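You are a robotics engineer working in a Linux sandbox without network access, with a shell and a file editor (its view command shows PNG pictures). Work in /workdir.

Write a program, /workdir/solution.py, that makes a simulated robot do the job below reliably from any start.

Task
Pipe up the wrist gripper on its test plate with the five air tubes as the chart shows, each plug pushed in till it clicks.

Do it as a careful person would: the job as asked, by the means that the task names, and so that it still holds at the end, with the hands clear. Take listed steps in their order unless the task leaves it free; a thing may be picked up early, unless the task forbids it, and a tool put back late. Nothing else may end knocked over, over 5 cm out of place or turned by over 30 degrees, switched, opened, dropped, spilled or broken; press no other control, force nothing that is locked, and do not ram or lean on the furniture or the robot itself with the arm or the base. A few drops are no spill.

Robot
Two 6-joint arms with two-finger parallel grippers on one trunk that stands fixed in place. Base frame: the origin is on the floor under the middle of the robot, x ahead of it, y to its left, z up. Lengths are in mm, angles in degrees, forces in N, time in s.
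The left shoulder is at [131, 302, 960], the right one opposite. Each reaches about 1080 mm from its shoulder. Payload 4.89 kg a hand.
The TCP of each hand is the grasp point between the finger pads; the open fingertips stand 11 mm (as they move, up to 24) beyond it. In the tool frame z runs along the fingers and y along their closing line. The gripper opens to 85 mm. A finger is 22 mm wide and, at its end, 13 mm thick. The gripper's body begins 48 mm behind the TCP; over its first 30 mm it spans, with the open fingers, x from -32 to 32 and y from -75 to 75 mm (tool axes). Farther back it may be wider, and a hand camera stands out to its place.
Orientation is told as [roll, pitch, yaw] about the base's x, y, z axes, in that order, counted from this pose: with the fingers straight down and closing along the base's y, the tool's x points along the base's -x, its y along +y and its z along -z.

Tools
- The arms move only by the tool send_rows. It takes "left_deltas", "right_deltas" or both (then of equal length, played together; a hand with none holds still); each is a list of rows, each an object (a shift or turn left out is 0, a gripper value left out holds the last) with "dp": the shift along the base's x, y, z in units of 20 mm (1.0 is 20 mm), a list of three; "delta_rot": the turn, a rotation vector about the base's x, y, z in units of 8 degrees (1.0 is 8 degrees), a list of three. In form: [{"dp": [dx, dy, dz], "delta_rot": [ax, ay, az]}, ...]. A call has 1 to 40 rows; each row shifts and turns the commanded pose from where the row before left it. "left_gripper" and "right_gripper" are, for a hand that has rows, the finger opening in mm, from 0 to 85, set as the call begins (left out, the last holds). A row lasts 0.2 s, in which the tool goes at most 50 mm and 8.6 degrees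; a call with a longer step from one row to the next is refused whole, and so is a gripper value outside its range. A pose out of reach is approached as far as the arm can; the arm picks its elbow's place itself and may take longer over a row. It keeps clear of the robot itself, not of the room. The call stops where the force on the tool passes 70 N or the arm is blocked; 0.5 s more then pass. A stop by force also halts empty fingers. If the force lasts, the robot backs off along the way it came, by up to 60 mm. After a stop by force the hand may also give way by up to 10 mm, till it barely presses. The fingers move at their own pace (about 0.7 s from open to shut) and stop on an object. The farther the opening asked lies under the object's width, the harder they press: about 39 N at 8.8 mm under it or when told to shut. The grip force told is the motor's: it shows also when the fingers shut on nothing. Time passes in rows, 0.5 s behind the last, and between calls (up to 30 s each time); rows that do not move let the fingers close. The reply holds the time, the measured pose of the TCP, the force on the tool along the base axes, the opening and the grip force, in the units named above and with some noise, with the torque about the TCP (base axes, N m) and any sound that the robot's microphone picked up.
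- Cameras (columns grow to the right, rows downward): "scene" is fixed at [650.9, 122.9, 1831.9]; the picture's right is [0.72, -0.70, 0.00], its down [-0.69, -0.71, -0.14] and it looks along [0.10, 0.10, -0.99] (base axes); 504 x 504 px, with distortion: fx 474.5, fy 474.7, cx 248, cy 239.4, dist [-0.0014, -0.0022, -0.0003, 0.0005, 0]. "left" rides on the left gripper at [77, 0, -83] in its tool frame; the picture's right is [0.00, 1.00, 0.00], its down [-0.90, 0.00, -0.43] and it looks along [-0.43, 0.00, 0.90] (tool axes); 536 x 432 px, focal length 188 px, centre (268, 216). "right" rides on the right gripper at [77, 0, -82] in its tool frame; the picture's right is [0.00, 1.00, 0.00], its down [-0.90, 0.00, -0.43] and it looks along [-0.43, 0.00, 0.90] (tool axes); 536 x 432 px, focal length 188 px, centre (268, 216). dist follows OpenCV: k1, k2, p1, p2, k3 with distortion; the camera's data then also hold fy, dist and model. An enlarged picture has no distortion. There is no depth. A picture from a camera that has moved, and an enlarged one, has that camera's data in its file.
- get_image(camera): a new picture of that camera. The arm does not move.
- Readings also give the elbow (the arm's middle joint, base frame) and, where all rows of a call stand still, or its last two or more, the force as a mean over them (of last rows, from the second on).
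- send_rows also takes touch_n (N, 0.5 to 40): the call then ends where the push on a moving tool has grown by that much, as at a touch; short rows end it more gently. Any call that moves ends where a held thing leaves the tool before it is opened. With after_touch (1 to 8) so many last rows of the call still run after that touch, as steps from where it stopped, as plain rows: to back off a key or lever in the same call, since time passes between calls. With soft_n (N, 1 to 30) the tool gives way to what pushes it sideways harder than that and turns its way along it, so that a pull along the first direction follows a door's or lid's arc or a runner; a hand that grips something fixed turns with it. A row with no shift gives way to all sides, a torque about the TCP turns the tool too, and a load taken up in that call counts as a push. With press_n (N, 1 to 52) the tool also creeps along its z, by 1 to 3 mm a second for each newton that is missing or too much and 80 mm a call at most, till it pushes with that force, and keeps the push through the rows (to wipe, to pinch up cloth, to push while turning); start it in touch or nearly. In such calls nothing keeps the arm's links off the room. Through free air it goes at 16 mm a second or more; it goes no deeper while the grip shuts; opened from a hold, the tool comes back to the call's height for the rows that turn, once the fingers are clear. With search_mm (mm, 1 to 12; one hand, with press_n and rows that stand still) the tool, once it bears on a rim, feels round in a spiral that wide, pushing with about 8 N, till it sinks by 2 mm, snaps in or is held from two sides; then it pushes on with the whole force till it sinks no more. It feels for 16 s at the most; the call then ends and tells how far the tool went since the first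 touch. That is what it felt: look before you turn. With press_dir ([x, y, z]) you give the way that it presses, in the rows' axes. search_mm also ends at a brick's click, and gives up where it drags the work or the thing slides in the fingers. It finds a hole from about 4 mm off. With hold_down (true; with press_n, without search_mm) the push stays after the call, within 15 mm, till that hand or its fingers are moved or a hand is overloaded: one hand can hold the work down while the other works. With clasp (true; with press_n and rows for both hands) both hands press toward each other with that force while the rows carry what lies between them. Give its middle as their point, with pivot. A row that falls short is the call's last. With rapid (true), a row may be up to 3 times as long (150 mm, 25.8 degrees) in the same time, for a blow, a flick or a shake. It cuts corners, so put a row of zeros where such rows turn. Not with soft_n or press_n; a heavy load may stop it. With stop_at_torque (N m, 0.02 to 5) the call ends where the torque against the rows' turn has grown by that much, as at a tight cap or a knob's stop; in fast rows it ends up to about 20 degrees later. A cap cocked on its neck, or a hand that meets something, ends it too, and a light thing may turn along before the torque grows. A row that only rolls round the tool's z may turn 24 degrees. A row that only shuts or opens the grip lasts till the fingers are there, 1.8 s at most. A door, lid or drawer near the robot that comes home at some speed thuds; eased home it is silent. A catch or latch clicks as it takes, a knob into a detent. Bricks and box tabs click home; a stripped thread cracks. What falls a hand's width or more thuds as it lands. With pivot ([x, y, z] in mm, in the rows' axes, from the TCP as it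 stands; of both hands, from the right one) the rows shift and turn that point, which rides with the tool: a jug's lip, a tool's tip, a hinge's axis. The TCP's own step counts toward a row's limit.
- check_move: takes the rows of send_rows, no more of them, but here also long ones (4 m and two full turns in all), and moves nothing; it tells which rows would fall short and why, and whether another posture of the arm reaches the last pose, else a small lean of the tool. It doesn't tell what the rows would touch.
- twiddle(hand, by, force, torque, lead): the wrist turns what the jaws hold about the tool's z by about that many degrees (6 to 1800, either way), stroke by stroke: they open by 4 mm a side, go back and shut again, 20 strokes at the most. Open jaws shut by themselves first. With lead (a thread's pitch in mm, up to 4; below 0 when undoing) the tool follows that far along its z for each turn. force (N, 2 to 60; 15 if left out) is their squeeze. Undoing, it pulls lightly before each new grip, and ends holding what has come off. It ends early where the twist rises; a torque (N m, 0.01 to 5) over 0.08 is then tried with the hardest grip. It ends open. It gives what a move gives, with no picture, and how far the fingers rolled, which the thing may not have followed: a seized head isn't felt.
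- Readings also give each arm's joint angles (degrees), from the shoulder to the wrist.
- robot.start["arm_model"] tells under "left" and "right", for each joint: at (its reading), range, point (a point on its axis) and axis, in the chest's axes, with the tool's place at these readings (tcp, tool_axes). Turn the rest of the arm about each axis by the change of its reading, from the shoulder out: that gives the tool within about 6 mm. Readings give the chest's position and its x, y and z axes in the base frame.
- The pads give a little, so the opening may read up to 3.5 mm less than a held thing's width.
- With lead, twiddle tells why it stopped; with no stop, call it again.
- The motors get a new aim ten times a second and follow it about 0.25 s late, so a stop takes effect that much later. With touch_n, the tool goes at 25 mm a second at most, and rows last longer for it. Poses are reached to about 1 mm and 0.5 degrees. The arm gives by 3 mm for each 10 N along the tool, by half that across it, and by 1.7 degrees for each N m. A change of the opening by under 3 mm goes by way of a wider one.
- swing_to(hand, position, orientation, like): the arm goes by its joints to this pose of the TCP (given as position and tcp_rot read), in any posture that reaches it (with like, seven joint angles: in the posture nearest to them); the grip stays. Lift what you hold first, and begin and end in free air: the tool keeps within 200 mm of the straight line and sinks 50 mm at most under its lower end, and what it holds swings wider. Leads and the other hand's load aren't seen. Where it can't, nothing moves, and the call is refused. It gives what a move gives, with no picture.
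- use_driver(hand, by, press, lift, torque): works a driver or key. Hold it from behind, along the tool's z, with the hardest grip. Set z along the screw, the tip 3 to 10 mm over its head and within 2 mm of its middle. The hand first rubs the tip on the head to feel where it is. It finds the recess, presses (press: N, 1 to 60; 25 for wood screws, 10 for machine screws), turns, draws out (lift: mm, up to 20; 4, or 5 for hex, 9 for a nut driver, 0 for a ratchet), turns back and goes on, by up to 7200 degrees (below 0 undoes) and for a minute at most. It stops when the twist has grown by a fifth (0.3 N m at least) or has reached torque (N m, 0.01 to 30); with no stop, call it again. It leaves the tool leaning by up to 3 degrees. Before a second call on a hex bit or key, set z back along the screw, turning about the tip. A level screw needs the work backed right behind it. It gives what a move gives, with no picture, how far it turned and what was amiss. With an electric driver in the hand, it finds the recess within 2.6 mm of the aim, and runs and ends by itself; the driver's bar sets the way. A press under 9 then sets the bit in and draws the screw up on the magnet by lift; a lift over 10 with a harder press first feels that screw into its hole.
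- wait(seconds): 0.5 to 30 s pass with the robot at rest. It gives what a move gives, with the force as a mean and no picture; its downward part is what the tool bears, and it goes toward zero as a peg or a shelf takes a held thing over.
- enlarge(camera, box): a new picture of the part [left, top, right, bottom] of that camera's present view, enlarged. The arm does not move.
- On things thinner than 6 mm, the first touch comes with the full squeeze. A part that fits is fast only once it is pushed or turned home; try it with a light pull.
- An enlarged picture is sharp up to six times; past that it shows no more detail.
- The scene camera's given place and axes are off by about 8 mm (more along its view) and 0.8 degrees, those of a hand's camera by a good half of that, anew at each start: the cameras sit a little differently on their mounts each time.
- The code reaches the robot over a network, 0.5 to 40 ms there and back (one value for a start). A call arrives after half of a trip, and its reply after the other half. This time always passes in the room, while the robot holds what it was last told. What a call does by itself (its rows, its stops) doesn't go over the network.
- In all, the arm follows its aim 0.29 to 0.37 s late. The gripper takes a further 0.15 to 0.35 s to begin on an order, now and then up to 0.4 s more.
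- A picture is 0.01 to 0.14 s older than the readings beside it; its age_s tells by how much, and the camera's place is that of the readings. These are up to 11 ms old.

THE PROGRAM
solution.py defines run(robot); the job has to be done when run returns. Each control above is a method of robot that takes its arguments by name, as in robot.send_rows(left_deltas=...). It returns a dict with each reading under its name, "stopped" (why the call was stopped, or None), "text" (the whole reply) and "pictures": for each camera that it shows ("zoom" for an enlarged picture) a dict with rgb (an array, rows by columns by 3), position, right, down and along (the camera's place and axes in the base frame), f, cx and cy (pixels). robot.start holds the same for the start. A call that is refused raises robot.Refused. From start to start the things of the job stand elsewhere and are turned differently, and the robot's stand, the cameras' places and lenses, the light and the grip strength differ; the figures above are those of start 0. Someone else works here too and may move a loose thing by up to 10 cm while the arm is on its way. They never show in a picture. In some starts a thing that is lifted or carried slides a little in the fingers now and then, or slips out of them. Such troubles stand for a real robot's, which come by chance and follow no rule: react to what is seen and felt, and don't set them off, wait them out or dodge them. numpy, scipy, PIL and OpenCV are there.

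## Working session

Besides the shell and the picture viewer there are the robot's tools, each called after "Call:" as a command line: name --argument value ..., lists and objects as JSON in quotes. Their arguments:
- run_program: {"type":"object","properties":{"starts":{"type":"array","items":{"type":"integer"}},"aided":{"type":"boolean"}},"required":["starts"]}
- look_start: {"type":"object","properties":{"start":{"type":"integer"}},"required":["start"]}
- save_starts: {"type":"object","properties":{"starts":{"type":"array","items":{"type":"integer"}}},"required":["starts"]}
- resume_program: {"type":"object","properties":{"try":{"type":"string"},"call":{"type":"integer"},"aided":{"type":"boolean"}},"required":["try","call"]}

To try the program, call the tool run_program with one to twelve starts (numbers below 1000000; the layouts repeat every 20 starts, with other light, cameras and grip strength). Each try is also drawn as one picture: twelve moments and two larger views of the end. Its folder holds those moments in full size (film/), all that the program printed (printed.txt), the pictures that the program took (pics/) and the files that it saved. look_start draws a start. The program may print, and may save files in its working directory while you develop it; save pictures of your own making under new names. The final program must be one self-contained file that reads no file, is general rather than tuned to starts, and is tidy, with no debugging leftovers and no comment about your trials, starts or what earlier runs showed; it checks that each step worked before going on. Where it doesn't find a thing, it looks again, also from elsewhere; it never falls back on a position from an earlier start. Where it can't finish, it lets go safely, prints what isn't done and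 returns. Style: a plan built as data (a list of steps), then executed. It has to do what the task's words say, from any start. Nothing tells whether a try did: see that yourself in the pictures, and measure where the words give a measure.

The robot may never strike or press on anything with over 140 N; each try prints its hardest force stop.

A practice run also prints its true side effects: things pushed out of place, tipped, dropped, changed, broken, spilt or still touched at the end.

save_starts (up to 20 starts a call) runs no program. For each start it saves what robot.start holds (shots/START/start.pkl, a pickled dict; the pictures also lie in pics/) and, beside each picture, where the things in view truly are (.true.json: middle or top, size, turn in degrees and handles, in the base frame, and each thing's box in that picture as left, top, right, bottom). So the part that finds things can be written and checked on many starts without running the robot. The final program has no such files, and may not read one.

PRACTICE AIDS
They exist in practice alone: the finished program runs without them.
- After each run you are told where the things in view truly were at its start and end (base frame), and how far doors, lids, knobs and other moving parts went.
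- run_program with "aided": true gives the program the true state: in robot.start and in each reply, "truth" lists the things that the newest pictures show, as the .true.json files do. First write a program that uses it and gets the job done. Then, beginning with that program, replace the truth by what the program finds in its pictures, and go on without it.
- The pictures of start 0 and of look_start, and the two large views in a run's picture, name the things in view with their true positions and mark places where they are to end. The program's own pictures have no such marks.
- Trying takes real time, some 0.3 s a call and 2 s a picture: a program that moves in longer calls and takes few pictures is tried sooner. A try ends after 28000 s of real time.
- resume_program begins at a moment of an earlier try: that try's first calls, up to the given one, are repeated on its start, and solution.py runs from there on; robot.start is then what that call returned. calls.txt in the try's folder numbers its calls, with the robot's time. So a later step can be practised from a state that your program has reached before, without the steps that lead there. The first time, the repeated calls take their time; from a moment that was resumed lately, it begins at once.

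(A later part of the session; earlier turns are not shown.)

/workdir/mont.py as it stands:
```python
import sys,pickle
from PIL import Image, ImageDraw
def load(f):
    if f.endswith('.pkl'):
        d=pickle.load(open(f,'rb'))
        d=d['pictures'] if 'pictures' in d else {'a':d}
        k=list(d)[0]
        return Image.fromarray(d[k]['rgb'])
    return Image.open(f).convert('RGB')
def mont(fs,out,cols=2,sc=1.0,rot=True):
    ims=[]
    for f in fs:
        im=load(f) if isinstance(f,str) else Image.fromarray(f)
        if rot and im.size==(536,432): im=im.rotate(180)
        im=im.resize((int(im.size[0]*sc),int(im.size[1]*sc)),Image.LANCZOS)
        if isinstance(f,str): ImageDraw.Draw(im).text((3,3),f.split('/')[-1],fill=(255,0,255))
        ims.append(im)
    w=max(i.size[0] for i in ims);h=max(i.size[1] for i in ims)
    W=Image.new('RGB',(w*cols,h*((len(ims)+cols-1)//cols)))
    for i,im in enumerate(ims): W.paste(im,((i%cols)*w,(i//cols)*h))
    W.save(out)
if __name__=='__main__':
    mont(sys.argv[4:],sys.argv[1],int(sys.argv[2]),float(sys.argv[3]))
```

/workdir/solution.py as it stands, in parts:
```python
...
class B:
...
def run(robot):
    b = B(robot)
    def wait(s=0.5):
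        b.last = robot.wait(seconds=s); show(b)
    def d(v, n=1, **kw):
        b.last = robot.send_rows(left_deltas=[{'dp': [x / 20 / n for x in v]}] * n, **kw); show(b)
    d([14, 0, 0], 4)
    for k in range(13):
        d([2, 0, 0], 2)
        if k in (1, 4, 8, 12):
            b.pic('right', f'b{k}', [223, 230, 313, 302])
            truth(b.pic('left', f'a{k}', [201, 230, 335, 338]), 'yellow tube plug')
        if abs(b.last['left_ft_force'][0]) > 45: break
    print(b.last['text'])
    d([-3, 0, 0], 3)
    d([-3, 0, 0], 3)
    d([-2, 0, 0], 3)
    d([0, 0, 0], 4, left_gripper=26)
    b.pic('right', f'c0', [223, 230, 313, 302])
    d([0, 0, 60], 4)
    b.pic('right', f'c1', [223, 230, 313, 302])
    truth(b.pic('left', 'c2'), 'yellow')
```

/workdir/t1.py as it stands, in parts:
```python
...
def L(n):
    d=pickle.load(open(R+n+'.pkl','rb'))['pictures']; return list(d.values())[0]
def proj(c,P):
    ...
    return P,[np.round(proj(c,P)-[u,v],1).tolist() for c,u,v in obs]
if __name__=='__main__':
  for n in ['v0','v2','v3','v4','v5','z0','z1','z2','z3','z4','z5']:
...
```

View /workdir/v/a.png

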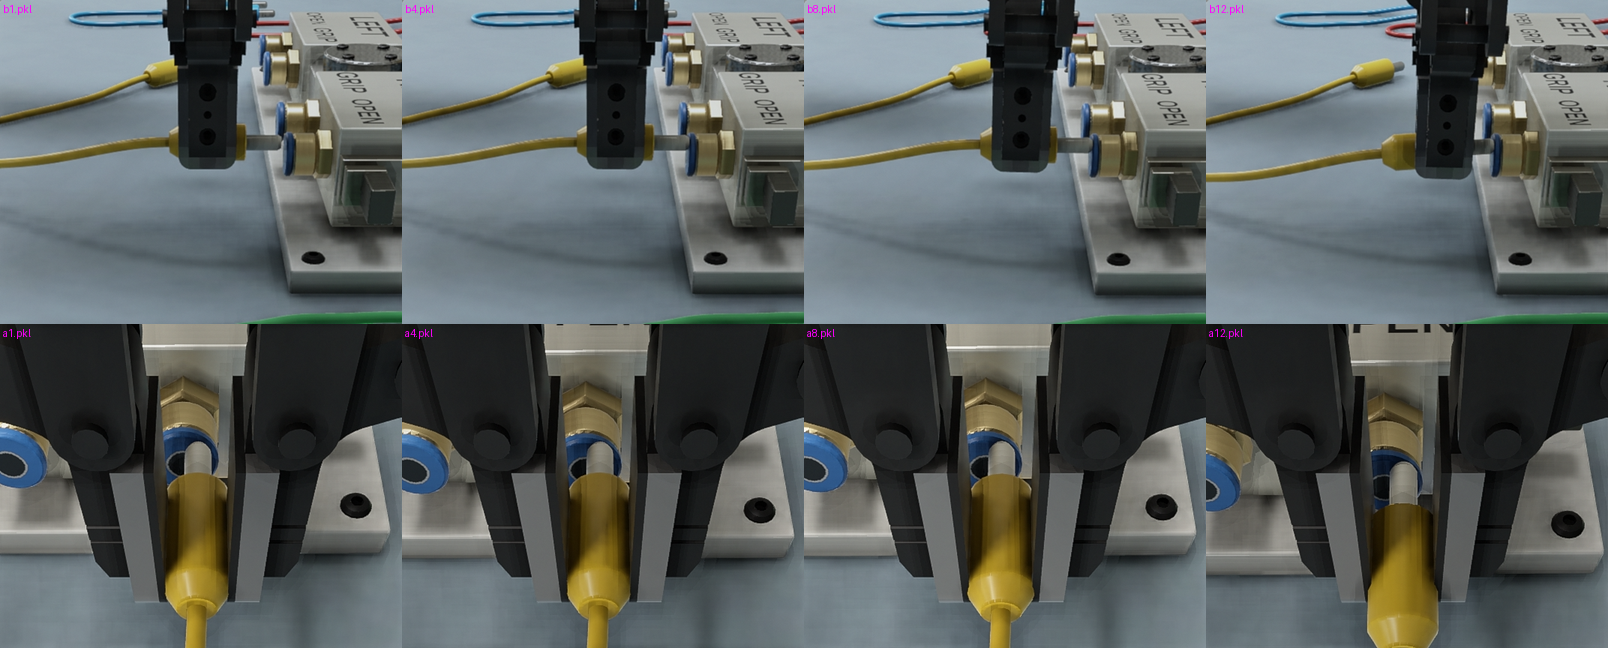

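```bash
cd /workdir; python3 - <<'EOF'
s=open('solution.py').read()
s=s.replace("d([14, 0, 0], 4)","d([16, 2.7, -1.2], 4)")
s=s.replace("if abs(b.last['left_ft_force'][0]) > 45: break\n    print(b.last['text'])","if abs(b.last['left_ft_force'][0]) > 26: break")
open('solution.py','w').write(s)
EOF
```

```text
(no output)
```

Call:
resume_program --try "runs/003_start0" --call 31 --aided true

```text
start 0: the program ran to its end; ended at 49 s after 20 calls; force stops 0; side effects: none; picture: runs/005_start0/film.png
truly, at the start (base frame, mm): blue air tube middle [731.0, 520.0, 743.0]; blue tube plug middle [818.0, 548.0, 747.0], turned -84.0 degrees; blue tube plug middle [822.0, 510.0, 747.0], turned -84.0 degrees; red air tube middle [863.0, 475.0, 743.0]; red tube plug middle [988.0, 495.0, 747.0], turned -90.0 degrees; red tube plug middle [988.0, 457.0, 747.0], turned -90.0 degrees; yellow air tube middle [725.0, 432.0, 743.0]; yellow tube plug middle [847.0, 403.0, 747.0], turned -112.0 degrees; yellow tube plug middle [833.0, 368.0, 747.0], turned -112.0 degrees; green air tube middle [860.0, -14.0, 745.0]; green tube plug middle [981.0, 20.0, 747.0], turned -87.0 degrees; green tube plug middle [995.0, -23.0, 747.0], turned -87.0 degrees; black air tube middle [878.0, -55.0, 744.0]; black tube plug middle [1011.0, -96.0, 747.0], turned -114.0 degrees; black tube plug middle [986.0, -129.0, 747.0], turned -109.0 degrees; knurled collet nut middle [680.0, 704.0, 753.0], turned 180.0 degrees
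truly, at the end (base frame, mm): blue air tube middle [731.0, 520.0, 743.0]; blue tube plug middle [818.0, 548.0, 747.0], turned -84.0 degrees; blue tube plug middle [822.0, 510.0, 747.0], turned -84.0 degrees; red air tube middle [863.0, 475.0, 743.0]; red tube plug middle [988.0, 495.0, 747.0], turned -90.0 degrees; red tube plug middle [988.0, 457.0, 747.0], turned -90.0 degrees; yellow air tube middle [675.0, 187.0, 743.0]; yellow tube plug middle [763.0, 326.0, 747.0], turned -44.0 degrees; yellow tube plug middle [797.0, 91.0, 751.0], turned -106.0 degrees; green air tube middle [860.0, -14.0, 745.0]; green tube plug middle [981.0, 20.0, 747.0], turned -87.0 degrees; green tube plug middle [995.0, -23.0, 747.0], turned -87.0 degrees; black air tube middle [878.0, -55.0, 744.0]; black tube plug middle [1011.0, -96.0, 747.0], turned -114.0 degrees; black tube plug middle [986.0, -129.0, 747.0], turned -109.0 degrees; white element middle [725.0, -265.0, 776.0], turned -90.0 degrees
  t 34.4 [782.1, 92.2, 795.5] [0.1, 0.0, 0.0] F [-0.5, -0.6, -0.4] T [-0.03, -0.02, 0.0] w 13.8 38.8  []
  t 35.5 [784.6, 91.4, 795.6] [0.1, 0.0, 0.0] F [-0.4, -0.5, -0.4] T [0.01, -0.02, -0.02] w 13.8 38.9  []
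  t 36.5 [786.8, 90.7, 795.8] [0.1, 0.0, 0.0] F [-0.5, 0.4, -0.9] T [0.01, 0.02, 0.0] w 13.8 38.4  []
       {'centre': [794.0, 91.0, 778.0], 'yaw': -90.0, 'tilt': 90, 'foot_top_z': [770.0, 785.0]}
  t 37.6 [786.9, 91.0, 795.9] [0.1, 0.1, 0.0] F [-4.5, 0.6, 1.0] T [0.01, 0.07, -0.01] w 13.8 39.1  []
  t 38.6 [787.1, 91.1, 796.1] [0.0, 0.7, -0.1] F [-12.4, -0.7, 1.0] T [-0.01, 0.18, 0.01] w 13.8 38.7  []
  t 39.7 [787.2, 91.0, 796.1] [0.1, 0.9, -0.1] F [-14.9, 0.1, 1.7] T [0.05, 0.19, 0.0] w 13.8 38.9  []
       {'centre': [794.0, 91.0, 778.0], 'yaw': -90.0, 'tilt': 89, 'foot_top_z': [770.0, 785.0]}
  t 40.7 [787.3, 90.9, 796.1] [0.2, 1.2, 0.0] F [-23.6, 1.8, 3.8] T [0.03, 0.25, 0.08] w 13.8 38.8  []
  t 41.8 [787.4, 90.8, 796.0] [0.2, 1.5, -0.1] F [-29.1, 1.6, 5.5] T [0.04, 0.37, 0.04] w 13.8 38.6  []
  t 43.0 [787.2, 90.8, 795.7] [0.1, 1.1, -0.1] F [-20.5, 0.7, 2.4] T [0.04, 0.27, 0.02] w 13.8 39.1  []
  t 44.3 [787.2, 90.9, 795.4] [0.0, 0.7, -0.2] F [-8.3, -1.6, -1.5] T [-0.05, 0.17, -0.11] w 13.8 38.9  []
  t 45.5 [787.1, 91.3, 795.8] [0.0, 0.3, -0.1] F [-3.2, -0.5, -0.6] T [-0.02, 0.04, 0.0] w 13.8 38.5  []
  t 47.4 [788.5, 91.3, 796.1] [0.0, 0.3, -0.1] F [0.4, -0.6, -0.4] T [0.04, -0.03, -0.03] w 26.6 0.1  []
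  t 48.8 [788.7, 91.6, 856.3] [0.0, 0.2, -0.1] F [0.2, 0.5, -0.3] T [0.0, -0.01, -0.02] w 26.6 0.1  []
       {'centre': [675.0, 187.0, 743.0], 'corners': [[598.0, 162.0, 742.0], [777.0, 96.0, 748.0], [749.0, 311.0, 747.0], [597.0, 197.0, 742.0]], 'top_z': 748.0}
       {'centre': [763.0, 326.0, 747.0], 'yaw': -44.0, 'tilt': 90, 'foot_top_z': [740.0, 754.0]}
       {'centre': [797.0, 91.0, 751.0], 'yaw': -106.0, 'tilt': 97, 'foot_top_z': [741.0, 760.0]}
```

```bash
cd /workdir; R=runs/005_start0; python3 mont.py v/a.png 3 1 $R/b1.pkl $R/b4.pkl $R/a4.pkl
```

```text
(no output)
```

View /workdir/v/a.png

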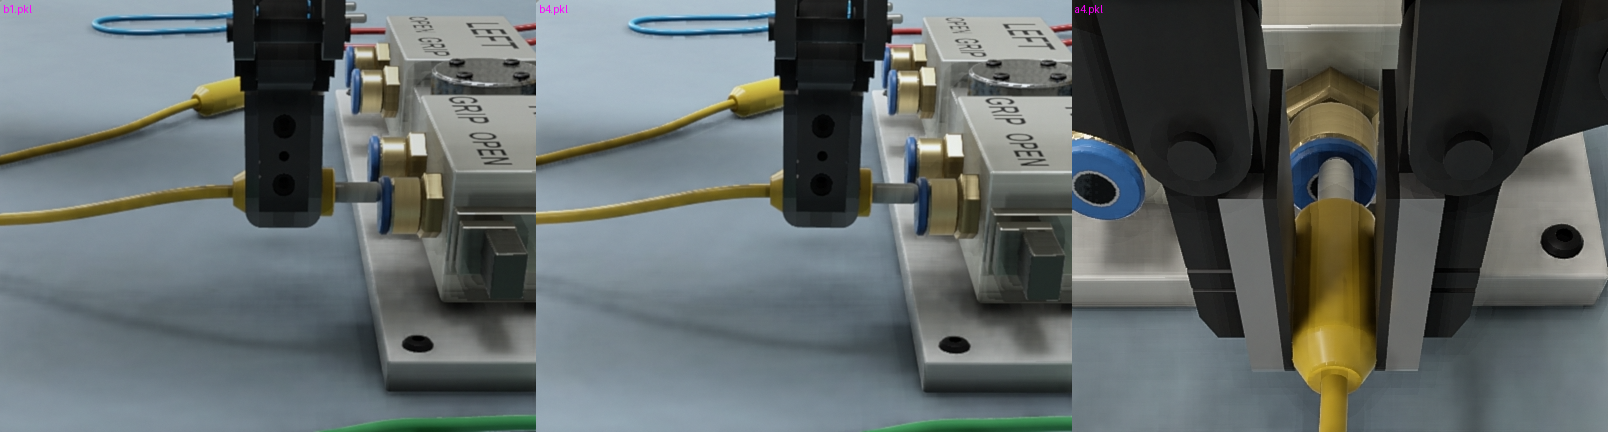

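```bash
cd /workdir; cat > lib1.py <<'EOF'
import numpy as np, pickle
from scipy.spatial.transform import Rotation as Rot
DOWN = np.diag([-1.0, 1.0, -1.0])
def rv(*v): return Rot.from_rotvec(np.radians(v)).as_matrix()
def tool(r): return Rot.from_euler('xyz', r, degrees=True).as_matrix() @ DOWN
class H:
    def __init__(s, robot, name):
        s.r = robot; s.n = name; s.last = robot.start; s.sync()
    def meas(s): return np.array(s.last[s.n + '_position'], float), tool(s.last[s.n + '_tcp_rot'])
    def sync(s): s.p, s.R = s.meas()
    def go(s, p, R=None, grip=None, step=40, still=0, **kw):
        R = s.R if R is None else R
        d = np.array(p, float) - s.p
        w = np.degrees(Rot.from_matrix(R @ s.R.T).as_rotvec())
        n = int(max(1, np.ceil(np.linalg.norm(d) / step), np.ceil(np.linalg.norm(w) / 8)))
        a = {s.n + '_deltas': [{'dp': list(d / n / 20), 'delta_rot': list(w / n / 8)}] * n + [{}] * still}
        if grip is not None: a[s.n + '_gripper'] = grip
        s.last = s.r.send_rows(**a, **kw)
        s.p, s.R = np.array(p, float), R
        if s.last['stopped']: s.sync()
        return s.last
    def show(s, tag=''):
        l, h = s.last, s.n
        print(tag, 't', l['t'], l[h + '_position'], l[h + '_tcp_rot'], 'F', l[h + '_ft_force'], 'w', l[h + '_gripper_width'], (l['stopped'] or '')[:50],
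          [x for x in l['text'].split('\n') if not x.startswith(('left', 'right', 'chest', 't:', 'stopped'))])
    def pic(s, name, box=None):
        rep = s.r.get_image(camera=s.n) if box is None else s.r.enlarge(camera=s.n, box=box)
        rep['pose'] = s.meas(); rep['hand'] = s.n
        pickle.dump(rep, open(f'{name}.pkl', 'wb'))
        return rep
def truth(rep, word):
    for t in rep.get('truth', []):
        if word in t['name']: print('      ', {k: v for k, v in t.items() if k not in ('box','size','name')})
EOF
cat lib1.py > solution.py; cat >> solution.py <<'EOF'
def run(robot):
    C = np.array([860, 183, 808.])
    for name in ('left', 'right'):
        h = H(robot, name)
        home = h.p.copy()
        h.go([700, 183, 1050], DOWN)
        for k, (yaw, pitch, roll, D) in enumerate([(0, -15, 0, 260), (0, -45, 0, 230), (0, -40, 60, 260), (0, -40, -60, 260), (30, -40, 0, 240), (-30, -40, 0, 240), (0, -58, 0, 260)]):
            R = rv(0, 0, yaw) @ rv(0, pitch, 0) @ DOWN
            d = R @ np.array([-np.sin(np.radians(15)), 0, np.cos(np.radians(15))])
            R = rv(*(d * roll)) @ R
            p = C - D * d - R @ [77, 0, -83]
            h.go(p, R, still=3); h.show(k)
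            h.pic(f'{name}{k}', [134, 70, 402, 286])
        h.go([700, 183, 1050], DOWN)
        h.go(home, DOWN)
EOF
```

```text
(no output)
```

Call:
run_program --starts '[0,8,19]'

```text
start 0: the program ran to its end; ended at 54 s after 34 calls; force stops 0; side effects: none; picture: runs/006_start0/film.png
truly, at the start (base frame, mm): blue air tube middle [731.0, 520.0, 743.0]; blue tube plug middle [818.0, 548.0, 747.0], turned -84.0 degrees; blue tube plug middle [822.0, 510.0, 747.0], turned -84.0 degrees; red air tube middle [863.0, 475.0, 743.0]; red tube plug middle [988.0, 495.0, 747.0], turned -90.0 degrees; red tube plug middle [988.0, 457.0, 747.0], turned -90.0 degrees; yellow air tube middle [725.0, 432.0, 743.0]; yellow tube plug middle [847.0, 403.0, 747.0], turned -112.0 degrees; yellow tube plug middle [833.0, 368.0, 747.0], turned -112.0 degrees; green air tube middle [860.0, -14.0, 745.0]; green tube plug middle [981.0, 20.0, 747.0], turned -87.0 degrees; green tube plug middle [995.0, -23.0, 747.0], turned -87.0 degrees; black air tube middle [878.0, -55.0, 744.0]; black tube plug middle [1011.0, -96.0, 747.0], turned -114.0 degrees; black tube plug middle [986.0, -129.0, 747.0], turned -109.0 degrees; knurled collet nut middle [680.0, 704.0, 753.0], turned 180.0 degrees
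truly, at the end (base frame, mm): blue air tube middle [731.0, 520.0, 743.0]; blue tube plug middle [818.0, 548.0, 747.0], turned -84.0 degrees; blue tube plug middle [822.0, 510.0, 747.0], turned -84.0 degrees; red air tube middle [863.0, 475.0, 743.0]; red tube plug middle [988.0, 495.0, 747.0], turned -90.0 degrees; red tube plug middle [988.0, 457.0, 747.0], turned -90.0 degrees; yellow air tube middle [725.0, 432.0, 743.0]; yellow tube plug middle [847.0, 403.0, 747.0], turned -112.0 degrees; yellow tube plug middle [833.0, 368.0, 747.0], turned -112.0 degrees; green air tube middle [860.0, -14.0, 745.0]; green tube plug middle [981.0, 20.0, 747.0], turned -87.0 degrees; green tube plug middle [995.0, -23.0, 747.0], turned -87.0 degrees; black air tube middle [878.0, -55.0, 744.0]; black tube plug middle [1011.0, -96.0, 747.0], turned -114.0 degrees; black tube plug middle [986.0, -129.0, 747.0], turned -109.0 degrees; knurled collet nut middle [680.0, 704.0, 753.0], turned 180.0 degrees
0 t 5.1 [826.6, 183.6, 971.1] [0.1, -15.0, 0.0] F [0.2, 0.1, 0.8] w 84.9  []
1 t 7.2 [772.0, 182.8, 918.0] [0.2, -45.2, -0.2] F [0.1, -0.4, -0.5] w 84.9  []
2 t 10.0 [742.8, 138.5, 920.9] [47.0, -14.3, -59.5] F [-0.2, -0.5, 0.0] w 84.9  []
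3 t 14.5 [744.8, 228.1, 921.6] [-46.9, -14.3, 59.4] F [-0.3, -0.5, -0.6] w 84.9  []
4 t 17.1 [786.0, 139.6, 931.5] [0.0, -40.1, 30.0] F [0.2, 0.2, -0.7] w 84.9  []
5 t 20.0 [786.0, 224.7, 931.7] [0.2, -40.0, -30.2] F [0.0, 0.8, 0.3] w 84.9  []
6 t 22.2 [721.7, 182.9, 905.8] [0.3, -58.0, -0.3] F [0.1, 0.6, 0.1] w 84.9  []
0 t 31.5 [764.7, 163.2, 1004.0] [0.3, -10.3, 0.0] F [-0.9, -1.2, -0.7] w 85.2  []
1 t 33.6 [714.1, 164.6, 950.6] [0.3, -40.4, 0.0] F [0.5, -0.9, -0.7] w 85.2  []
2 t 36.5 [683.8, 118.5, 953.7] [46.6, -11.2, -56.3] F [-0.5, 0.1, -0.7] w 85.2  []
3 t 41.0 [683.5, 209.3, 952.8] [-45.8, -11.2, 56.3] F [-0.4, -0.4, 0.5] w 85.2  []
4 t 43.6 [727.5, 119.8, 963.8] [0.3, -35.4, 30.0] F [0.2, -0.3, 0.0] w 85.2  []
5 t 46.5 [725.7, 204.8, 963.6] [0.3, -35.3, -30.0] F [-0.2, 0.0, -0.5] w 85.2  []
6 t 48.7 [661.4, 161.5, 937.2] [0.4, -53.3, 0.0] F [-0.3, 0.5, -0.9] w 85.2  []

start 8: the program ran to its end; ended at 55 s after 34 calls; force stops 0; side effects: none; picture: runs/006_start8/film.png
truly, at the start (base frame, mm): blue air tube middle [924.0, 449.0, 744.0]; blue tube plug middle [1007.0, 469.0, 747.0], turned -78.0 degrees; blue tube plug middle [1015.0, 432.0, 747.0], turned -78.0 degrees; red air tube middle [803.0, 481.0, 743.0]; red tube plug middle [926.0, 504.0, 747.0], turned -88.0 degrees; red tube plug middle [928.0, 466.0, 747.0], turned -88.0 degrees; yellow air tube middle [783.0, 355.0, 743.0]; yellow tube plug middle [899.0, 402.0, 747.0], turned -76.0 degrees; yellow tube plug middle [908.0, 365.0, 747.0], turned -76.0 degrees; green air tube middle [864.0, 12.0, 743.0]; green tube plug middle [996.0, 18.0, 747.0], turned -104.0 degrees; green tube plug middle [987.0, -19.0, 747.0], turned -104.0 degrees; black air tube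 middle [805.0, -163.0, 743.0]; black tube plug middle [922.0, -95.0, 747.0], turned -68.0 degrees; black tube plug middle [937.0, -130.0, 747.0], turned -68.0 degrees; knurled collet nut middle [680.0, 704.0, 753.0], turned 180.0 degrees
truly, at the end (base frame, mm): blue air tube middle [924.0, 449.0, 744.0]; blue tube plug middle [1007.0, 469.0, 747.0], turned -78.0 degrees; blue tube plug middle [1015.0, 432.0, 747.0], turned -78.0 degrees; red air tube middle [803.0, 481.0, 743.0]; red tube plug middle [926.0, 504.0, 747.0], turned -88.0 degrees; red tube plug middle [928.0, 466.0, 747.0], turned -88.0 degrees; yellow air tube middle [783.0, 355.0, 743.0]; yellow tube plug middle [899.0, 402.0, 747.0], turned -76.0 degrees; yellow tube plug middle [908.0, 365.0, 747.0], turned -76.0 degrees; green air tube middle [864.0, 12.0, 743.0]; green tube plug middle [996.0, 18.0, 747.0], turned -104.0 degrees; green tube plug middle [987.0, -19.0, 747.0], turned -104.0 degrees; black air tube middle [805.0, -163.0, 743.0]; black tube plug middle [922.0, -95.0, 747.0], turned -68.0 degrees; black tube plug middle [937.0, -130.0, 747.0], turned -68.0 degrees; knurled collet nut middle [680.0, 704.0, 753.0], turned 180.0 degrees
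0 t 6.3 [824.2, 183.5, 973.3] [0.1, -14.8, 0.0] F [-0.3, 0.7, -0.4] w 85.5  []
1 t 8.5 [773.9, 183.4, 918.3] [0.0, -44.9, -0.1] F [0.6, -0.3, 0.1] w 85.5  []
2 t 11.4 [744.4, 138.6, 921.8] [47.3, -14.2, -59.7] F [0.2, 0.8, -0.2] w 85.5  []
3 t 16.0 [743.6, 229.6, 920.8] [-47.2, -14.6, 59.5] F [-0.3, -0.6, -0.3] w 85.5  []
4 t 18.7 [787.5, 140.4, 933.0] [0.0, -39.9, 29.8] F [-0.2, -0.9, 0.0] w 85.5  []
5 t 21.7 [787.4, 225.8, 932.0] [0.2, -40.3, -30.1] F [-0.3, 1.0, 0.6] w 85.5  []
6 t 24.1 [723.2, 182.6, 904.2] [0.4, -57.9, -0.5] F [0.0, -0.9, -1.6] w 85.5  []
0 t 32.6 [757.3, 163.5, 1008.8] [0.5, -9.0, -0.1] F [0.2, -0.1, -0.6] w 85.2  []
1 t 34.9 [704.7, 163.4, 954.9] [0.5, -39.0, 0.0] F [0.3, -0.5, -1.0] w 85.2  []
2 t 37.8 [674.8, 118.1, 958.0] [46.4, -10.5, -55.1] F [-0.2, -0.4, -0.6] w 85.2  []
3 t 42.4 [673.7, 208.4, 957.0] [-45.7, -10.1, 55.3] F [-0.1, -0.9, 1.3] w 85.2  []
4 t 45.1 [717.0, 121.3, 968.1] [0.2, -34.1, 29.9] F [0.9, 0.4, 0.0] w 85.2  []
5 t 48.1 [716.4, 204.2, 967.3] [0.2, -34.4, -30.1] F [0.0, 0.5, 0.7] w 85.2  []
6 t 50.5 [652.1, 162.4, 941.4] [0.5, -52.1, -0.2] F [0.2, -0.1, 0.3] w 85.2  []

start 19: the program ran to its end; ended at 54 s after 34 calls; force stops 0; side effects: none; picture: runs/006_start19/film.png
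truly, at the start (base frame, mm): blue air tube middle [731.0, 569.0, 743.0]; blue tube plug middle [813.0, 531.0, 747.0], turned -127.0 degrees; blue tube plug middle [790.0, 500.0, 747.0], turned -127.0 degrees; red air tube middle [871.0, 476.0, 743.0]; red tube plug middle [998.0, 494.0, 747.0], turned -100.0 degrees; red tube plug middle [992.0, 456.0, 747.0], turned -100.0 degrees; yellow air tube middle [817.0, 346.0, 743.0]; yellow tube plug middle [917.0, 416.0, 747.0], turned -54.0 degrees; yellow tube plug middle [939.0, 385.0, 747.0], turned -54.0 degrees; green air tube middle [680.0, 57.0, 743.0]; green tube plug middle [797.0, -2.0, 747.0], turned -125.0 degrees; green tube plug middle [775.0, -33.0, 747.0], turned -125.0 degrees; black air tube middle [723.0, -57.0, 743.0]; black tube plug middle [846.0, -114.0, 747.0], turned -123.0 degrees; black tube plug middle [826.0, -146.0, 747.0], turned -123.0 degrees; white element middle [725.0, -265.0, 776.0], turned -90.0 degrees
truly, at the end (base frame, mm): blue air tube middle [731.0, 569.0, 743.0]; blue tube plug middle [813.0, 531.0, 747.0], turned -127.0 degrees; blue tube plug middle [790.0, 500.0, 747.0], turned -127.0 degrees; red air tube middle [871.0, 476.0, 743.0]; red tube plug middle [998.0, 494.0, 747.0], turned -100.0 degrees; red tube plug middle [992.0, 456.0, 747.0], turned -100.0 degrees; yellow air tube middle [817.0, 346.0, 743.0]; yellow tube plug middle [917.0, 416.0, 747.0], turned -54.0 degrees; yellow tube plug middle [939.0, 385.0, 747.0], turned -54.0 degrees; green air tube middle [680.0, 57.0, 743.0]; green tube plug middle [797.0, -2.0, 747.0], turned -125.0 degrees; green tube plug middle [775.0, -33.0, 747.0], turned -125.0 degrees; black air tube middle [723.0, -57.0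, 743.0]; black tube plug middle [846.0, -114.0, 747.0], turned -123.0 degrees; black tube plug middle [826.0, -146.0, 747.0], turned -123.0 degrees; white element middle [725.0, -265.0, 776.0], turned -90.0 degrees
0 t 6.2 [827.0, 182.3, 973.9] [0.1, -15.1, 0.0] F [-0.7, -0.1, 0.0] w 85.1  []
1 t 8.3 [775.9, 182.2, 918.5] [0.2, -45.0, -0.2] F [0.2, 0.4, 0.1] w 85.1  []
2 t 11.1 [745.0, 137.6, 921.7] [47.1, -14.4, -59.8] F [-0.2, 0.0, 0.7] w 85.1  []
3 t 15.6 [744.3, 228.4, 922.0] [-47.1, -14.6, 59.6] F [0.0, -0.1, -0.4] w 85.1  []
4 t 18.3 [787.7, 140.1, 932.1] [0.3, -40.0, 29.9] F [0.7, 0.5, -0.1] w 85.1  []
5 t 21.2 [786.8, 224.0, 932.1] [-0.1, -40.2, -30.0] F [0.1, 0.2, -0.1] w 85.1  []
6 t 23.4 [723.2, 181.8, 906.1] [-0.1, -57.7, 0.1] F [-0.3, -0.2, 0.0] w 85.1  []
0 t 31.9 [769.5, 162.4, 995.6] [0.3, -10.2, -0.1] F [0.4, 0.0, 0.4] w 85.4  []
1 t 34.1 [720.0, 162.1, 943.6] [0.1, -40.5, 0.3] F [-0.3, 0.3, 0.9] w 85.4  []
2 t 37.0 [690.5, 116.6, 945.8] [46.6, -11.1, -56.2] F [-0.6, 0.4, 0.0] w 85.4  []
3 t 41.5 [690.1, 207.2, 945.7] [-45.8, -11.0, 56.3] F [0.7, 0.1, -0.2] w 85.4  []
4 t 44.2 [732.4, 118.5, 957.4] [0.3, -35.3, 29.9] F [0.2, -0.2, 0.5] w 85.4  []
5 t 47.0 [732.7, 202.5, 956.9] [0.6, -35.3, -30.3] F [0.0, 1.1, -0.5] w 85.4  []
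6 t 49.3 [666.7, 160.1, 930.7] [0.5, -53.3, -0.2] F [-0.3, 0.5, -0.8] w 85.4  []
```

```bash
cd /workdir; ls runs; R=$(ls -d runs/*_start8 | tail -1); python3 mont.py v/a.png 4 0.75 $R/left[0-6].pkl $R/right2.pkl
```

```text
002_start0
003_start0
004_start0
005_start0
006_start0
006_start19
006_start8
```

View /workdir/v/a.png

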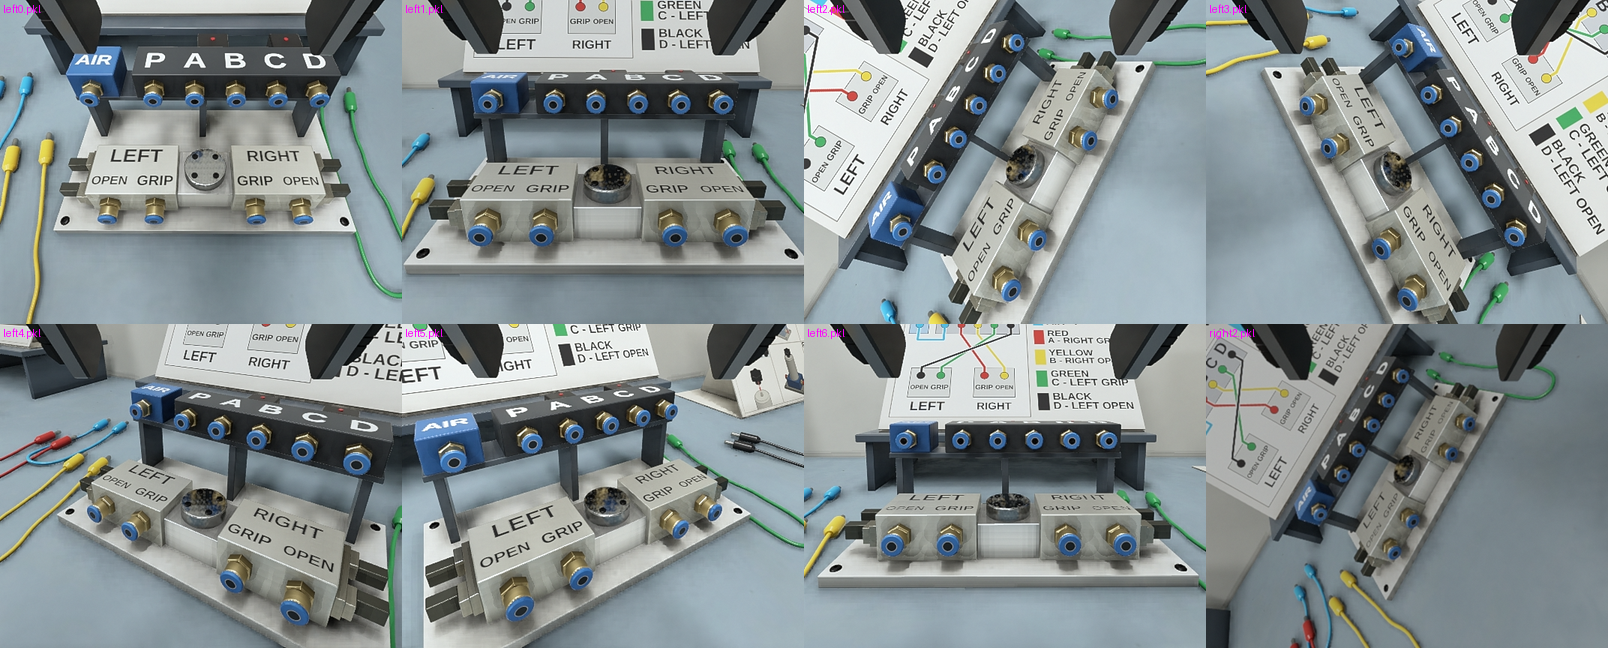

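```bash
cd /workdir; cat > t3.py <<'EOF'
import pickle,numpy as np,cv2,sys
from scipy.optimize import least_squares
from scipy.spatial.transform import Rotation as Rot
from lib1 import *
def proj(c,P):
    q=np.asarray(P,float)-c['position']; z=q@c['along']
    return np.stack([c['cx']+c['f']*(q@c['right'])/z,c['cy']+c['f']*(q@c['down'])/z],-1)
def patch(c,O,a,b,half,res):
    g=np.arange(-half,half+res/2,res)
    P=O+g[None,:,None]*a+g[:,None,None]*b
    uv=proj(c,P).astype(np.float32)
    return cv2.remap(c['rgb'].astype(np.float32),uv[...,0],uv[...,1],cv2.INTER_CUBIC,borderMode=cv2.BORDER_REPLICATE)
res=0.25
g=np.arange(-7,7.01,res);r=np.hypot(g[None],g[:,None])
T=cv2.GaussianBlur((r>4.2).astype(np.float32),(0,0),2);M=(r<6.8).astype(np.float32)
def ring(c,P,half=14):
    a,b=np.array([0,1.,0]),np.array([0,0,1.])
    im=patch(c,P,a,b,half+7,res)
    bl=(im[...,2]-im[...,0])
    s=cv2.matchTemplate(bl,T,cv2.TM_CCOEFF_NORMED,mask=M);s=np.nan_to_num(s,nan=0,posinf=0,neginf=0)
    i,j=np.unravel_index(s.argmax(),s.shape)
    if min(i,j)<1 or max(i,j)>len(s)-2: return None,0
    di=(s[i-1,j]-s[i+1,j])/(2*(s[i-1,j]-2*s[i,j]+s[i+1,j]));dj=(s[i,j-1]-s[i,j+1])/(2*(s[i,j-1]-2*s[i,j]+s[i,j+1]))
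    return proj(c,P+a*((j+dj)*res-half)+b*((i+di)*res-half)),s[i,j]
P0=np.array([[816,269,774],[816,227,774],[816,134,774],[816,92,774]]+[[900,y,842] for y in (286,228,190,152,114,76)],float)
def fix(c,R,x):
    c=dict(c);Q=Rot.from_rotvec(R@np.radians(x[3:6])).as_matrix()
    c['position']=c['position']+R@x[:3]
    for k in ('right','down','along'): c[k]=Q@c[k]
    if len(x)>6: c['f']=c['f']*(1+x[6]/100)
    return c
if __name__=='__main__':
  np.set_printoptions(precision=2,suppress=True,linewidth=200)
  for s in (0,8,19):
    obs=[]
    for hi,h in enumerate(('left','right')):
        for k in range(7):
            d=pickle.load(open(f'runs/006_start{s}/{h}{k}.pkl','rb'));c=d['pictures']['zoom']
            if k==0: continue
            for i,P in enumerate(P0):
                uv,sc=ring(c,P)
                if sc>0.8: obs.append((hi,c,d['pose'][1],i,uv,sc,k))
    def f(x): return np.concatenate([proj(fix(c,R,x[30+7*hi:37+7*hi]),x[3*i:3*i+3])-uv for hi,c,R,i,uv,sc,k in obs])
    o=least_squares(f,np.r_[P0.ravel(),np.zeros(14)],loss='soft_l1',f_scale=0.3)
    e=f(o.x).reshape(-1,2)
    print(s,len(obs),'rms',np.sqrt((e**2).mean()),'max',abs(e).max(),'minscore',min(x[5] for x in obs));print(o.x[:30].reshape(-1,3).T);print(o.x[30:].reshape(2,7))
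EOF
python3 t3.py
```

```text
0 117 rms 0.20312777778194618 max 0.6820293810463909 minscore 0.82077193
[[815.75 815.88 816.16 816.21 899.55 899.65 899.74 899.83 899.9  899.91]
 [266.15 224.24 132.49  90.68 284.77 226.84 188.91 151.   113.12  75.27]
 [772.13 772.35 772.9  773.19 838.92 839.22 839.41 839.61 839.79 840.03]]
[[-1.27 -2.    8.5  -0.39  0.19 -0.57 -0.17]
 [ 7.33 -2.63 -9.14 -0.09 -0.18 -0.38  0.07]]
8 116 rms 0.24800921806141274 max 0.6831634198745178 minscore 0.84354174
[[816.48 816.35 816.01 815.87 900.15 899.8  899.59 899.41 899.25 899.1 ]
 [269.08 227.19 135.47  93.66 286.63 228.75 190.89 153.02 115.21  77.39]
 [773.24 773.19 773.14 773.09 840.25 840.22 840.2  840.16 840.11 840.07]]
[[ -2.87   2.25   2.97   0.41  -0.33  -0.01  -0.07]
 [  4.7   -1.77 -11.66  -0.21   0.65  -0.29   0.95]]
19 119 rms 0.14190656922510392 max 0.584186317281052 minscore 0.81334835
[[815.01 815.09 815.31 815.44 898.64 898.78 898.84 898.92 899.08 899.24]
 [268.73 226.8  135.02  93.12 286.96 229.11 191.2  153.3  115.4   77.45]
 [772.45 772.54 772.76 772.83 839.27 839.39 839.5  839.58 839.63 839.69]]
[[-5.34  3.11 -0.86  0.47 -0.27 -0.23  0.03]
 [-1.52 -1.36 -1.96  0.24  0.23 -0.17  0.4 ]]
```

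```bash
cd /workdir; cat > t4.py <<'EOF'
from t3 import *
np.set_printoptions(precision=2,suppress=True,linewidth=200)
Q=np.array([[0,88,0],[0,46,0],[0,-46,0],[0,-88,0]]+[[84,y,67] for y in (106,48,10,-28,-66,-104)],float)
for s in (0,8,19):
  for h in ('left','right'):
    obs=[]
    for k in range(7):
        d=pickle.load(open(f'runs/006_start{s}/{h}{k}.pkl','rb'));c=d['pictures']['zoom']
        p,R=d['pose']
        if s==0 and k<3: print('   mount',R.T@(c['position']-p),R.T@c['along']*100,R.T@c['right']*100,c['f'],c['cx'],c['cy'])
        for i,P in enumerate(P0):
            uv,sc=ring(c,P)
            if sc>0.8 and not (k==0 and i<4): obs.append((c,R,i,uv,sc,k))
    for mode in (0,1):
        def f(x):
            W=Q@rv(0,0,x[3]).T+x[:3]
            out=[]
            for c,R,i,uv,sc,k in obs:
                cc=fix(c,R,x[4:10])
                if mode: cc['f']*=1+x[10]/100; out.append(proj(cc,W[i])-uv+x[11:13])
                else: out.append(proj(cc,W[i])-uv)
            return np.concatenate(out)
        o=least_squares(f,np.r_[816,180,773,0,np.zeros(6+3*mode)],loss='soft_l1',f_scale=0.3)
        e=f(o.x).reshape(-1,2)
        ks=np.array([x[5] for x in obs])
        print(s,h,len(obs),'rms %.2f'%np.sqrt((e**2).mean()),o.x, )
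        if mode==0: print('        ',np.array([e[ks==k].mean(0) for k in range(7) if (ks==k).any()]).ravel())
EOF
python3 t4.py
```

```text
   mount [ 77.01  -0.86 -82.34] [-42.99  -0.13  90.29] [ -0.11 100.     0.08] 375.2 268.0 292.0
   mount [ 77.35  -0.61 -82.72] [-42.97  -0.19  90.3 ] [ -0.1  100.     0.17] 375.2 268.0 292.0
   mount [ 76.41  -0.76 -82.79] [-43.13  -0.03  90.22] [ -0.04 100.01   0.  ] 375.2 268.0 292.0
0 left 66 rms 0.12 [815.79 178.85 772.4   -0.08  -0.78  -1.55   7.63  -0.41   0.18  -0.18]
         [-0.1   0.03 -0.18  0.03  0.08 -0.03  0.04  0.1   0.07 -0.01 -0.   -0.02  0.04 -0.07]
0 left 66 rms 0.10 [815.77 178.84 772.43  -0.09  -0.9   -1.67   8.18  -0.32   0.25  -0.14  -0.21  -0.86  -0.71]
   mount [ 75.99  -1.07 -82.42] [-43.03  -0.18  90.27] [ -0.14 100.     0.12] 375.2 268.0 292.0
   mount [ 75.98  -1.17 -82.  ] [-42.98  -0.14  90.29] [ -0.05 100.     0.14] 375.2 268.0 292.0
   mount [ 75.24  -0.47 -82.41] [-43.09  -0.13  90.24] [ -0.12 100.     0.09] 375.2 268.0 292.0
0 right 63 rms 0.09 [816.35 178.41 772.82  -0.06   6.78  -2.31  -9.89  -0.1   -0.11  -0.01]
         [ 0.03 -0.1  -0.08 -0.09  0.06  0.07 -0.03  0.11  0.02 -0.03  0.09 -0.01 -0.03  0.02]
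0 right 63 rms 0.09 [816.34 178.38 772.82  -0.05   7.01  -2.53 -10.33  -0.03  -0.04   0.02   0.17  -0.73  -0.49]
8 left 66 rms 0.18 [816.05 181.06 772.84  -0.1   -2.38   1.85   2.39   0.37  -0.35  -0.14]
         [-0.04 -0.23  0.14 -0.16 -0.1  -0.03 -0.03  0.04 -0.06 -0.    0.09  0.43 -0.01 -0.01]
8 left 66 rms 0.18 [816.09 181.06 772.81  -0.11  -2.15   1.81   1.74   0.43  -0.4   -0.11   0.3   -0.47   0.51]
8 right 61 rms 0.14 [815.8  181.64 773.89  -0.22   3.19  -1.21 -10.74  -0.14   0.71  -0.32]
         [-0.4  -0.02  0.11  0.   -0.09  0.09 -0.12 -0.05  0.06  0.01  0.04  0.04  0.15 -0.07]
8 right 61 rms 0.14 [815.8  181.66 773.89  -0.24   3.35  -1.12 -10.95  -0.17   0.75  -0.32   0.1    0.33  -0.29]
19 left 64 rms 0.16 [815.13 181.04 772.52   0.    -5.23   3.23  -1.33   0.46  -0.27  -0.06]
         [ 0.31 -0.15  0.29 -0.08  0.02  0.07  0.02 -0.07 -0.14  0.26 -0.1  -0.04 -0.12 -0.02]
19 left 64 rms 0.16 [815.12 181.04 772.53  -0.01  -5.27   3.21  -1.13   0.5   -0.24  -0.04  -0.07  -0.27  -0.3 ]
19 right 65 rms 0.13 [814.97 180.96 772.68   0.25  -1.65  -1.86  -1.72   0.14   0.2   -0.17]
         [-0.01  0.16 -0.06 -0.16 -0.03  0.07 -0.08 -0.05  0.24  0.15  0.06 -0.08 -0.06 -0.01]
19 right 65 rms 0.13 [814.97 180.98 772.68   0.24  -1.57  -1.78  -1.7    0.1    0.25  -0.18   0.03   0.32  -0.39]
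```

```bash
cd /workdir; cat lib1.py > solution.py; cat >> solution.py <<'EOF'
def run(robot):
    h = H(robot, 'left')
    def exact(p):
        for k in range(4):
            e = np.array(p) - h.meas()[0]
            if k and np.abs(e[1:]).max() < 0.3: break
            h.go(h.p + e, still=1)
    for dy, dz in [(0, 0), (1, 0), (2, 0), (3, 0), (-1, 0), (-2, 0), (-3, 0), (0, 1), (0, 2), (0, 3), (0, -1), (0, -2), (0, -3)]:
        exact([784, 91.2 + dy, 791.5 + dz]); a = h.meas()[0]
        h.go(h.p + [9, 0, 0], step=1.0, still=2); print((dy, dz), a, end=' '); h.show()
        h.go(h.p - [9, 0, 0], step=3)
    exact([784, 91.2, 791.5])
    for k in range(14):
        h.go(h.p + [2, 0, 0], step=1.0, still=2); h.show(k)
        if h.last['left_ft_force'][0] < -26: break
    pickle.dump(robot.enlarge(camera='right', box=[223, 230, 313, 302]), open('b0.pkl', 'wb'))
    truth(h.pic('a0', [201, 230, 335, 338]), 'yellow tube plug')
    for k in range(6):
        h.go(h.p + [-2, 0, 0], step=1.0, still=2); h.show(k)
        if h.last['left_ft_force'][0] > 6: break
    h.go(h.p + [2, 0, 0], step=1.0, still=2)
    h.go(h.p, grip=26, still=3)
    h.go(h.p + [0, 0, 60], step=20)
    pickle.dump(robot.enlarge(camera='right', box=[223, 230, 313, 302]), open('b1.pkl', 'wb'))
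    truth(h.pic('a1'), 'yellow tube plug')
EOF
```

```text
(no output)
```

Call:
resume_program --try "runs/003_start0" --call 31 --aided true

```text
start 0: the program ran to its end; ended at 156 s after 88 calls; force stops 0; side effects: none; picture: runs/007_start0/film.png
truly, at the start (base frame, mm): blue air tube middle [731.0, 520.0, 743.0]; blue tube plug middle [818.0, 548.0, 747.0], turned -84.0 degrees; blue tube plug middle [822.0, 510.0, 747.0], turned -84.0 degrees; red air tube middle [863.0, 475.0, 743.0]; red tube plug middle [988.0, 495.0, 747.0], turned -90.0 degrees; red tube plug middle [988.0, 457.0, 747.0], turned -90.0 degrees; yellow air tube middle [725.0, 432.0, 743.0]; yellow tube plug middle [847.0, 403.0, 747.0], turned -112.0 degrees; yellow tube plug middle [833.0, 368.0, 747.0], turned -112.0 degrees; green air tube middle [860.0, -14.0, 745.0]; green tube plug middle [981.0, 20.0, 747.0], turned -87.0 degrees; green tube plug middle [995.0, -23.0, 747.0], turned -87.0 degrees; black air tube middle [878.0, -55.0, 744.0]; black tube plug middle [1011.0, -96.0, 747.0], turned -114.0 degrees; black tube plug middle [986.0, -129.0, 747.0], turned -109.0 degrees; knurled collet nut middle [680.0, 704.0, 753.0], turned 180.0 degrees
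truly, at the end (base frame, mm): blue air tube middle [731.0, 520.0, 743.0]; blue tube plug middle [818.0, 548.0, 747.0], turned -84.0 degrees; blue tube plug middle [822.0, 510.0, 747.0], turned -84.0 degrees; red air tube middle [863.0, 475.0, 743.0]; red tube plug middle [988.0, 495.0, 747.0], turned -90.0 degrees; red tube plug middle [988.0, 457.0, 747.0], turned -90.0 degrees; yellow air tube middle [682.0, 179.0, 749.0]; yellow tube plug middle [763.0, 325.0, 747.0], turned -43.0 degrees; yellow tube plug middle [808.0, 92.0, 773.0], turned -90.0 degrees; green air tube middle [860.0, -14.0, 745.0]; green tube plug middle [981.0, 20.0, 747.0], turned -87.0 degrees; green tube plug middle [995.0, -23.0, 747.0], turned -87.0 degrees; black air tube middle [878.0, -55.0, 744.0]; black tube plug middle [1011.0, -96.0, 747.0], turned -114.0 degrees; black tube plug middle [986.0, -129.0, 747.0], turned -109.0 degrees; white element middle [725.0, -265.0, 776.0], turned -90.0 degrees
]  t 77.0 [787.2, 87.5, 791.9] [0.1, 0.7, -0.1] F [-14.1, 1.9, 1.7] w 13.8  []
(0, 1) [784.6  91.5 792.5]  t 83.2 [793.8, 91.8, 791.6] [0.1, 0.3, 0.0] F [-3.6, 1.4, -0.3] w 13.8  []
(0, 2) [784.   90.9 794.1]  t 91.4 [787.2, 90.1, 794.1] [0.0, 1.0, -0.2] F [-19.5, 1.0, 2.9] w 13.8  []
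(0, 3) [784.6  91.3 794.5]  t 99.7 [787.3, 90.7, 794.1] [0.1, 0.9, -0.1] F [-18.9, 1.3, 1.5] w 13.8  []
(0, -1) [783.   91.4 790.3]  t 105.9 [791.6, 91.9, 791.4] [0.1, 0.1, 0.0] F [-5.1, 2.3, 3.4] w 13.8  []
(0, -2) [783.8  91.4 789.2]  t 114.1 [787.5, 91.3, 788.8] [0.0, 0.8, -0.2] F [-14.7, -0.5, 2.7] w 13.8  []
(0, -3) [783.5  90.9 788.4]  t 120.3 [787.2, 90.8, 787.5] [0.1, 0.9, -0.1] F [-18.5, 1.2, 3.5] w 13.8  []
0 t 125.1 [786.3, 92.1, 791.4] [0.0, 0.1, -0.1] F [-0.2, 0.5, -0.1] w 13.8  []
1 t 126.5 [788.0, 92.0, 792.1] [0.0, 0.1, -0.1] F [0.4, -0.1, 0.2] w 13.8  []
2 t 127.9 [789.5, 92.0, 791.5] [0.0, 0.2, 0.0] F [-0.9, 2.2, -2.3] w 13.8  []
3 t 129.4 [791.3, 91.9, 791.2] [0.1, 0.2, 0.0] F [-4.0, 3.6, -0.3] w 13.8  []
4 t 130.8 [792.9, 92.0, 791.5] [0.0, 0.2, -0.1] F [-3.6, 1.4, -0.7] w 13.8  []
5 t 132.3 [794.6, 91.9, 791.4] [0.1, 0.2, 0.0] F [-5.2, 2.0, 1.2] w 13.8  []
6 t 133.7 [795.6, 92.0, 791.5] [0.0, 0.4, -0.1] F [-8.0, 1.9, 2.2] w 13.8  []
7 t 135.2 [796.5, 91.9, 791.5] [0.1, 0.5, 0.0] F [-10.8, 3.4, 2.3] w 13.8  []
8 t 136.6 [798.9, 92.0, 791.6] [0.1, 0.5, -0.1] F [-9.2, 2.2, 1.4] w 13.8  []
9 t 138.0 [800.6, 92.0, 791.4] [0.1, 0.5, 0.0] F [-10.3, 4.0, 0.7] w 13.8  ['heard: snap']
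10 t 139.5 [801.0, 92.0, 791.4] [0.2, 0.7, 0.0] F [-17.1, 4.8, 2.1] w 13.8  []
11 t 140.9 [801.1, 92.0, 791.5] [0.1, 0.8, -0.1] F [-23.3, 2.2, 4.5] w 13.8  []
12 t 142.4 [801.5, 92.0, 791.2] [0.2, 1.2, -0.1] F [-27.2, 3.8, 4.6] w 13.8  []
       {'centre': [808.0, 92.0, 773.0], 'yaw': -90.0, 'tilt': 89, 'foot_top_z': [766.0, 781.0]}
0 t 143.9 [801.5, 92.0, 791.1] [0.2, 1.1, -0.1] F [-23.2, 3.5, 3.6] w 13.8  []
1 t 145.3 [801.4, 92.0, 791.1] [0.2, 0.8, 0.0] F [-18.5, 4.5, 3.5] w 13.8  []
2 t 146.7 [801.4, 92.0, 791.0] [0.1, 0.7, 0.0] F [-13.4, 3.5, 2.2] w 13.8  []
3 t 148.2 [801.3, 92.1, 790.9] [0.0, 0.4, -0.1] F [-4.1, 0.7, 0.2] w 13.8  []
4 t 149.6 [801.2, 92.1, 790.8] [0.0, 0.2, -0.1] F [-0.3, -0.6, -0.1] w 13.8  []
5 t 151.1 [801.0, 92.1, 790.7] [0.0, -0.1, 0.0] F [4.8, 1.4, -1.4] w 13.8  []
       {'centre': [763.0, 325.0, 747.0], 'yaw': -43.0, 'tilt': 90, 'foot_top_z': [740.0, 754.0]}
       {'centre': [808.0, 92.0, 773.0], 'yaw': -90.0, 'tilt': 91, 'foot_top_z': [765.0, 780.0]}
```

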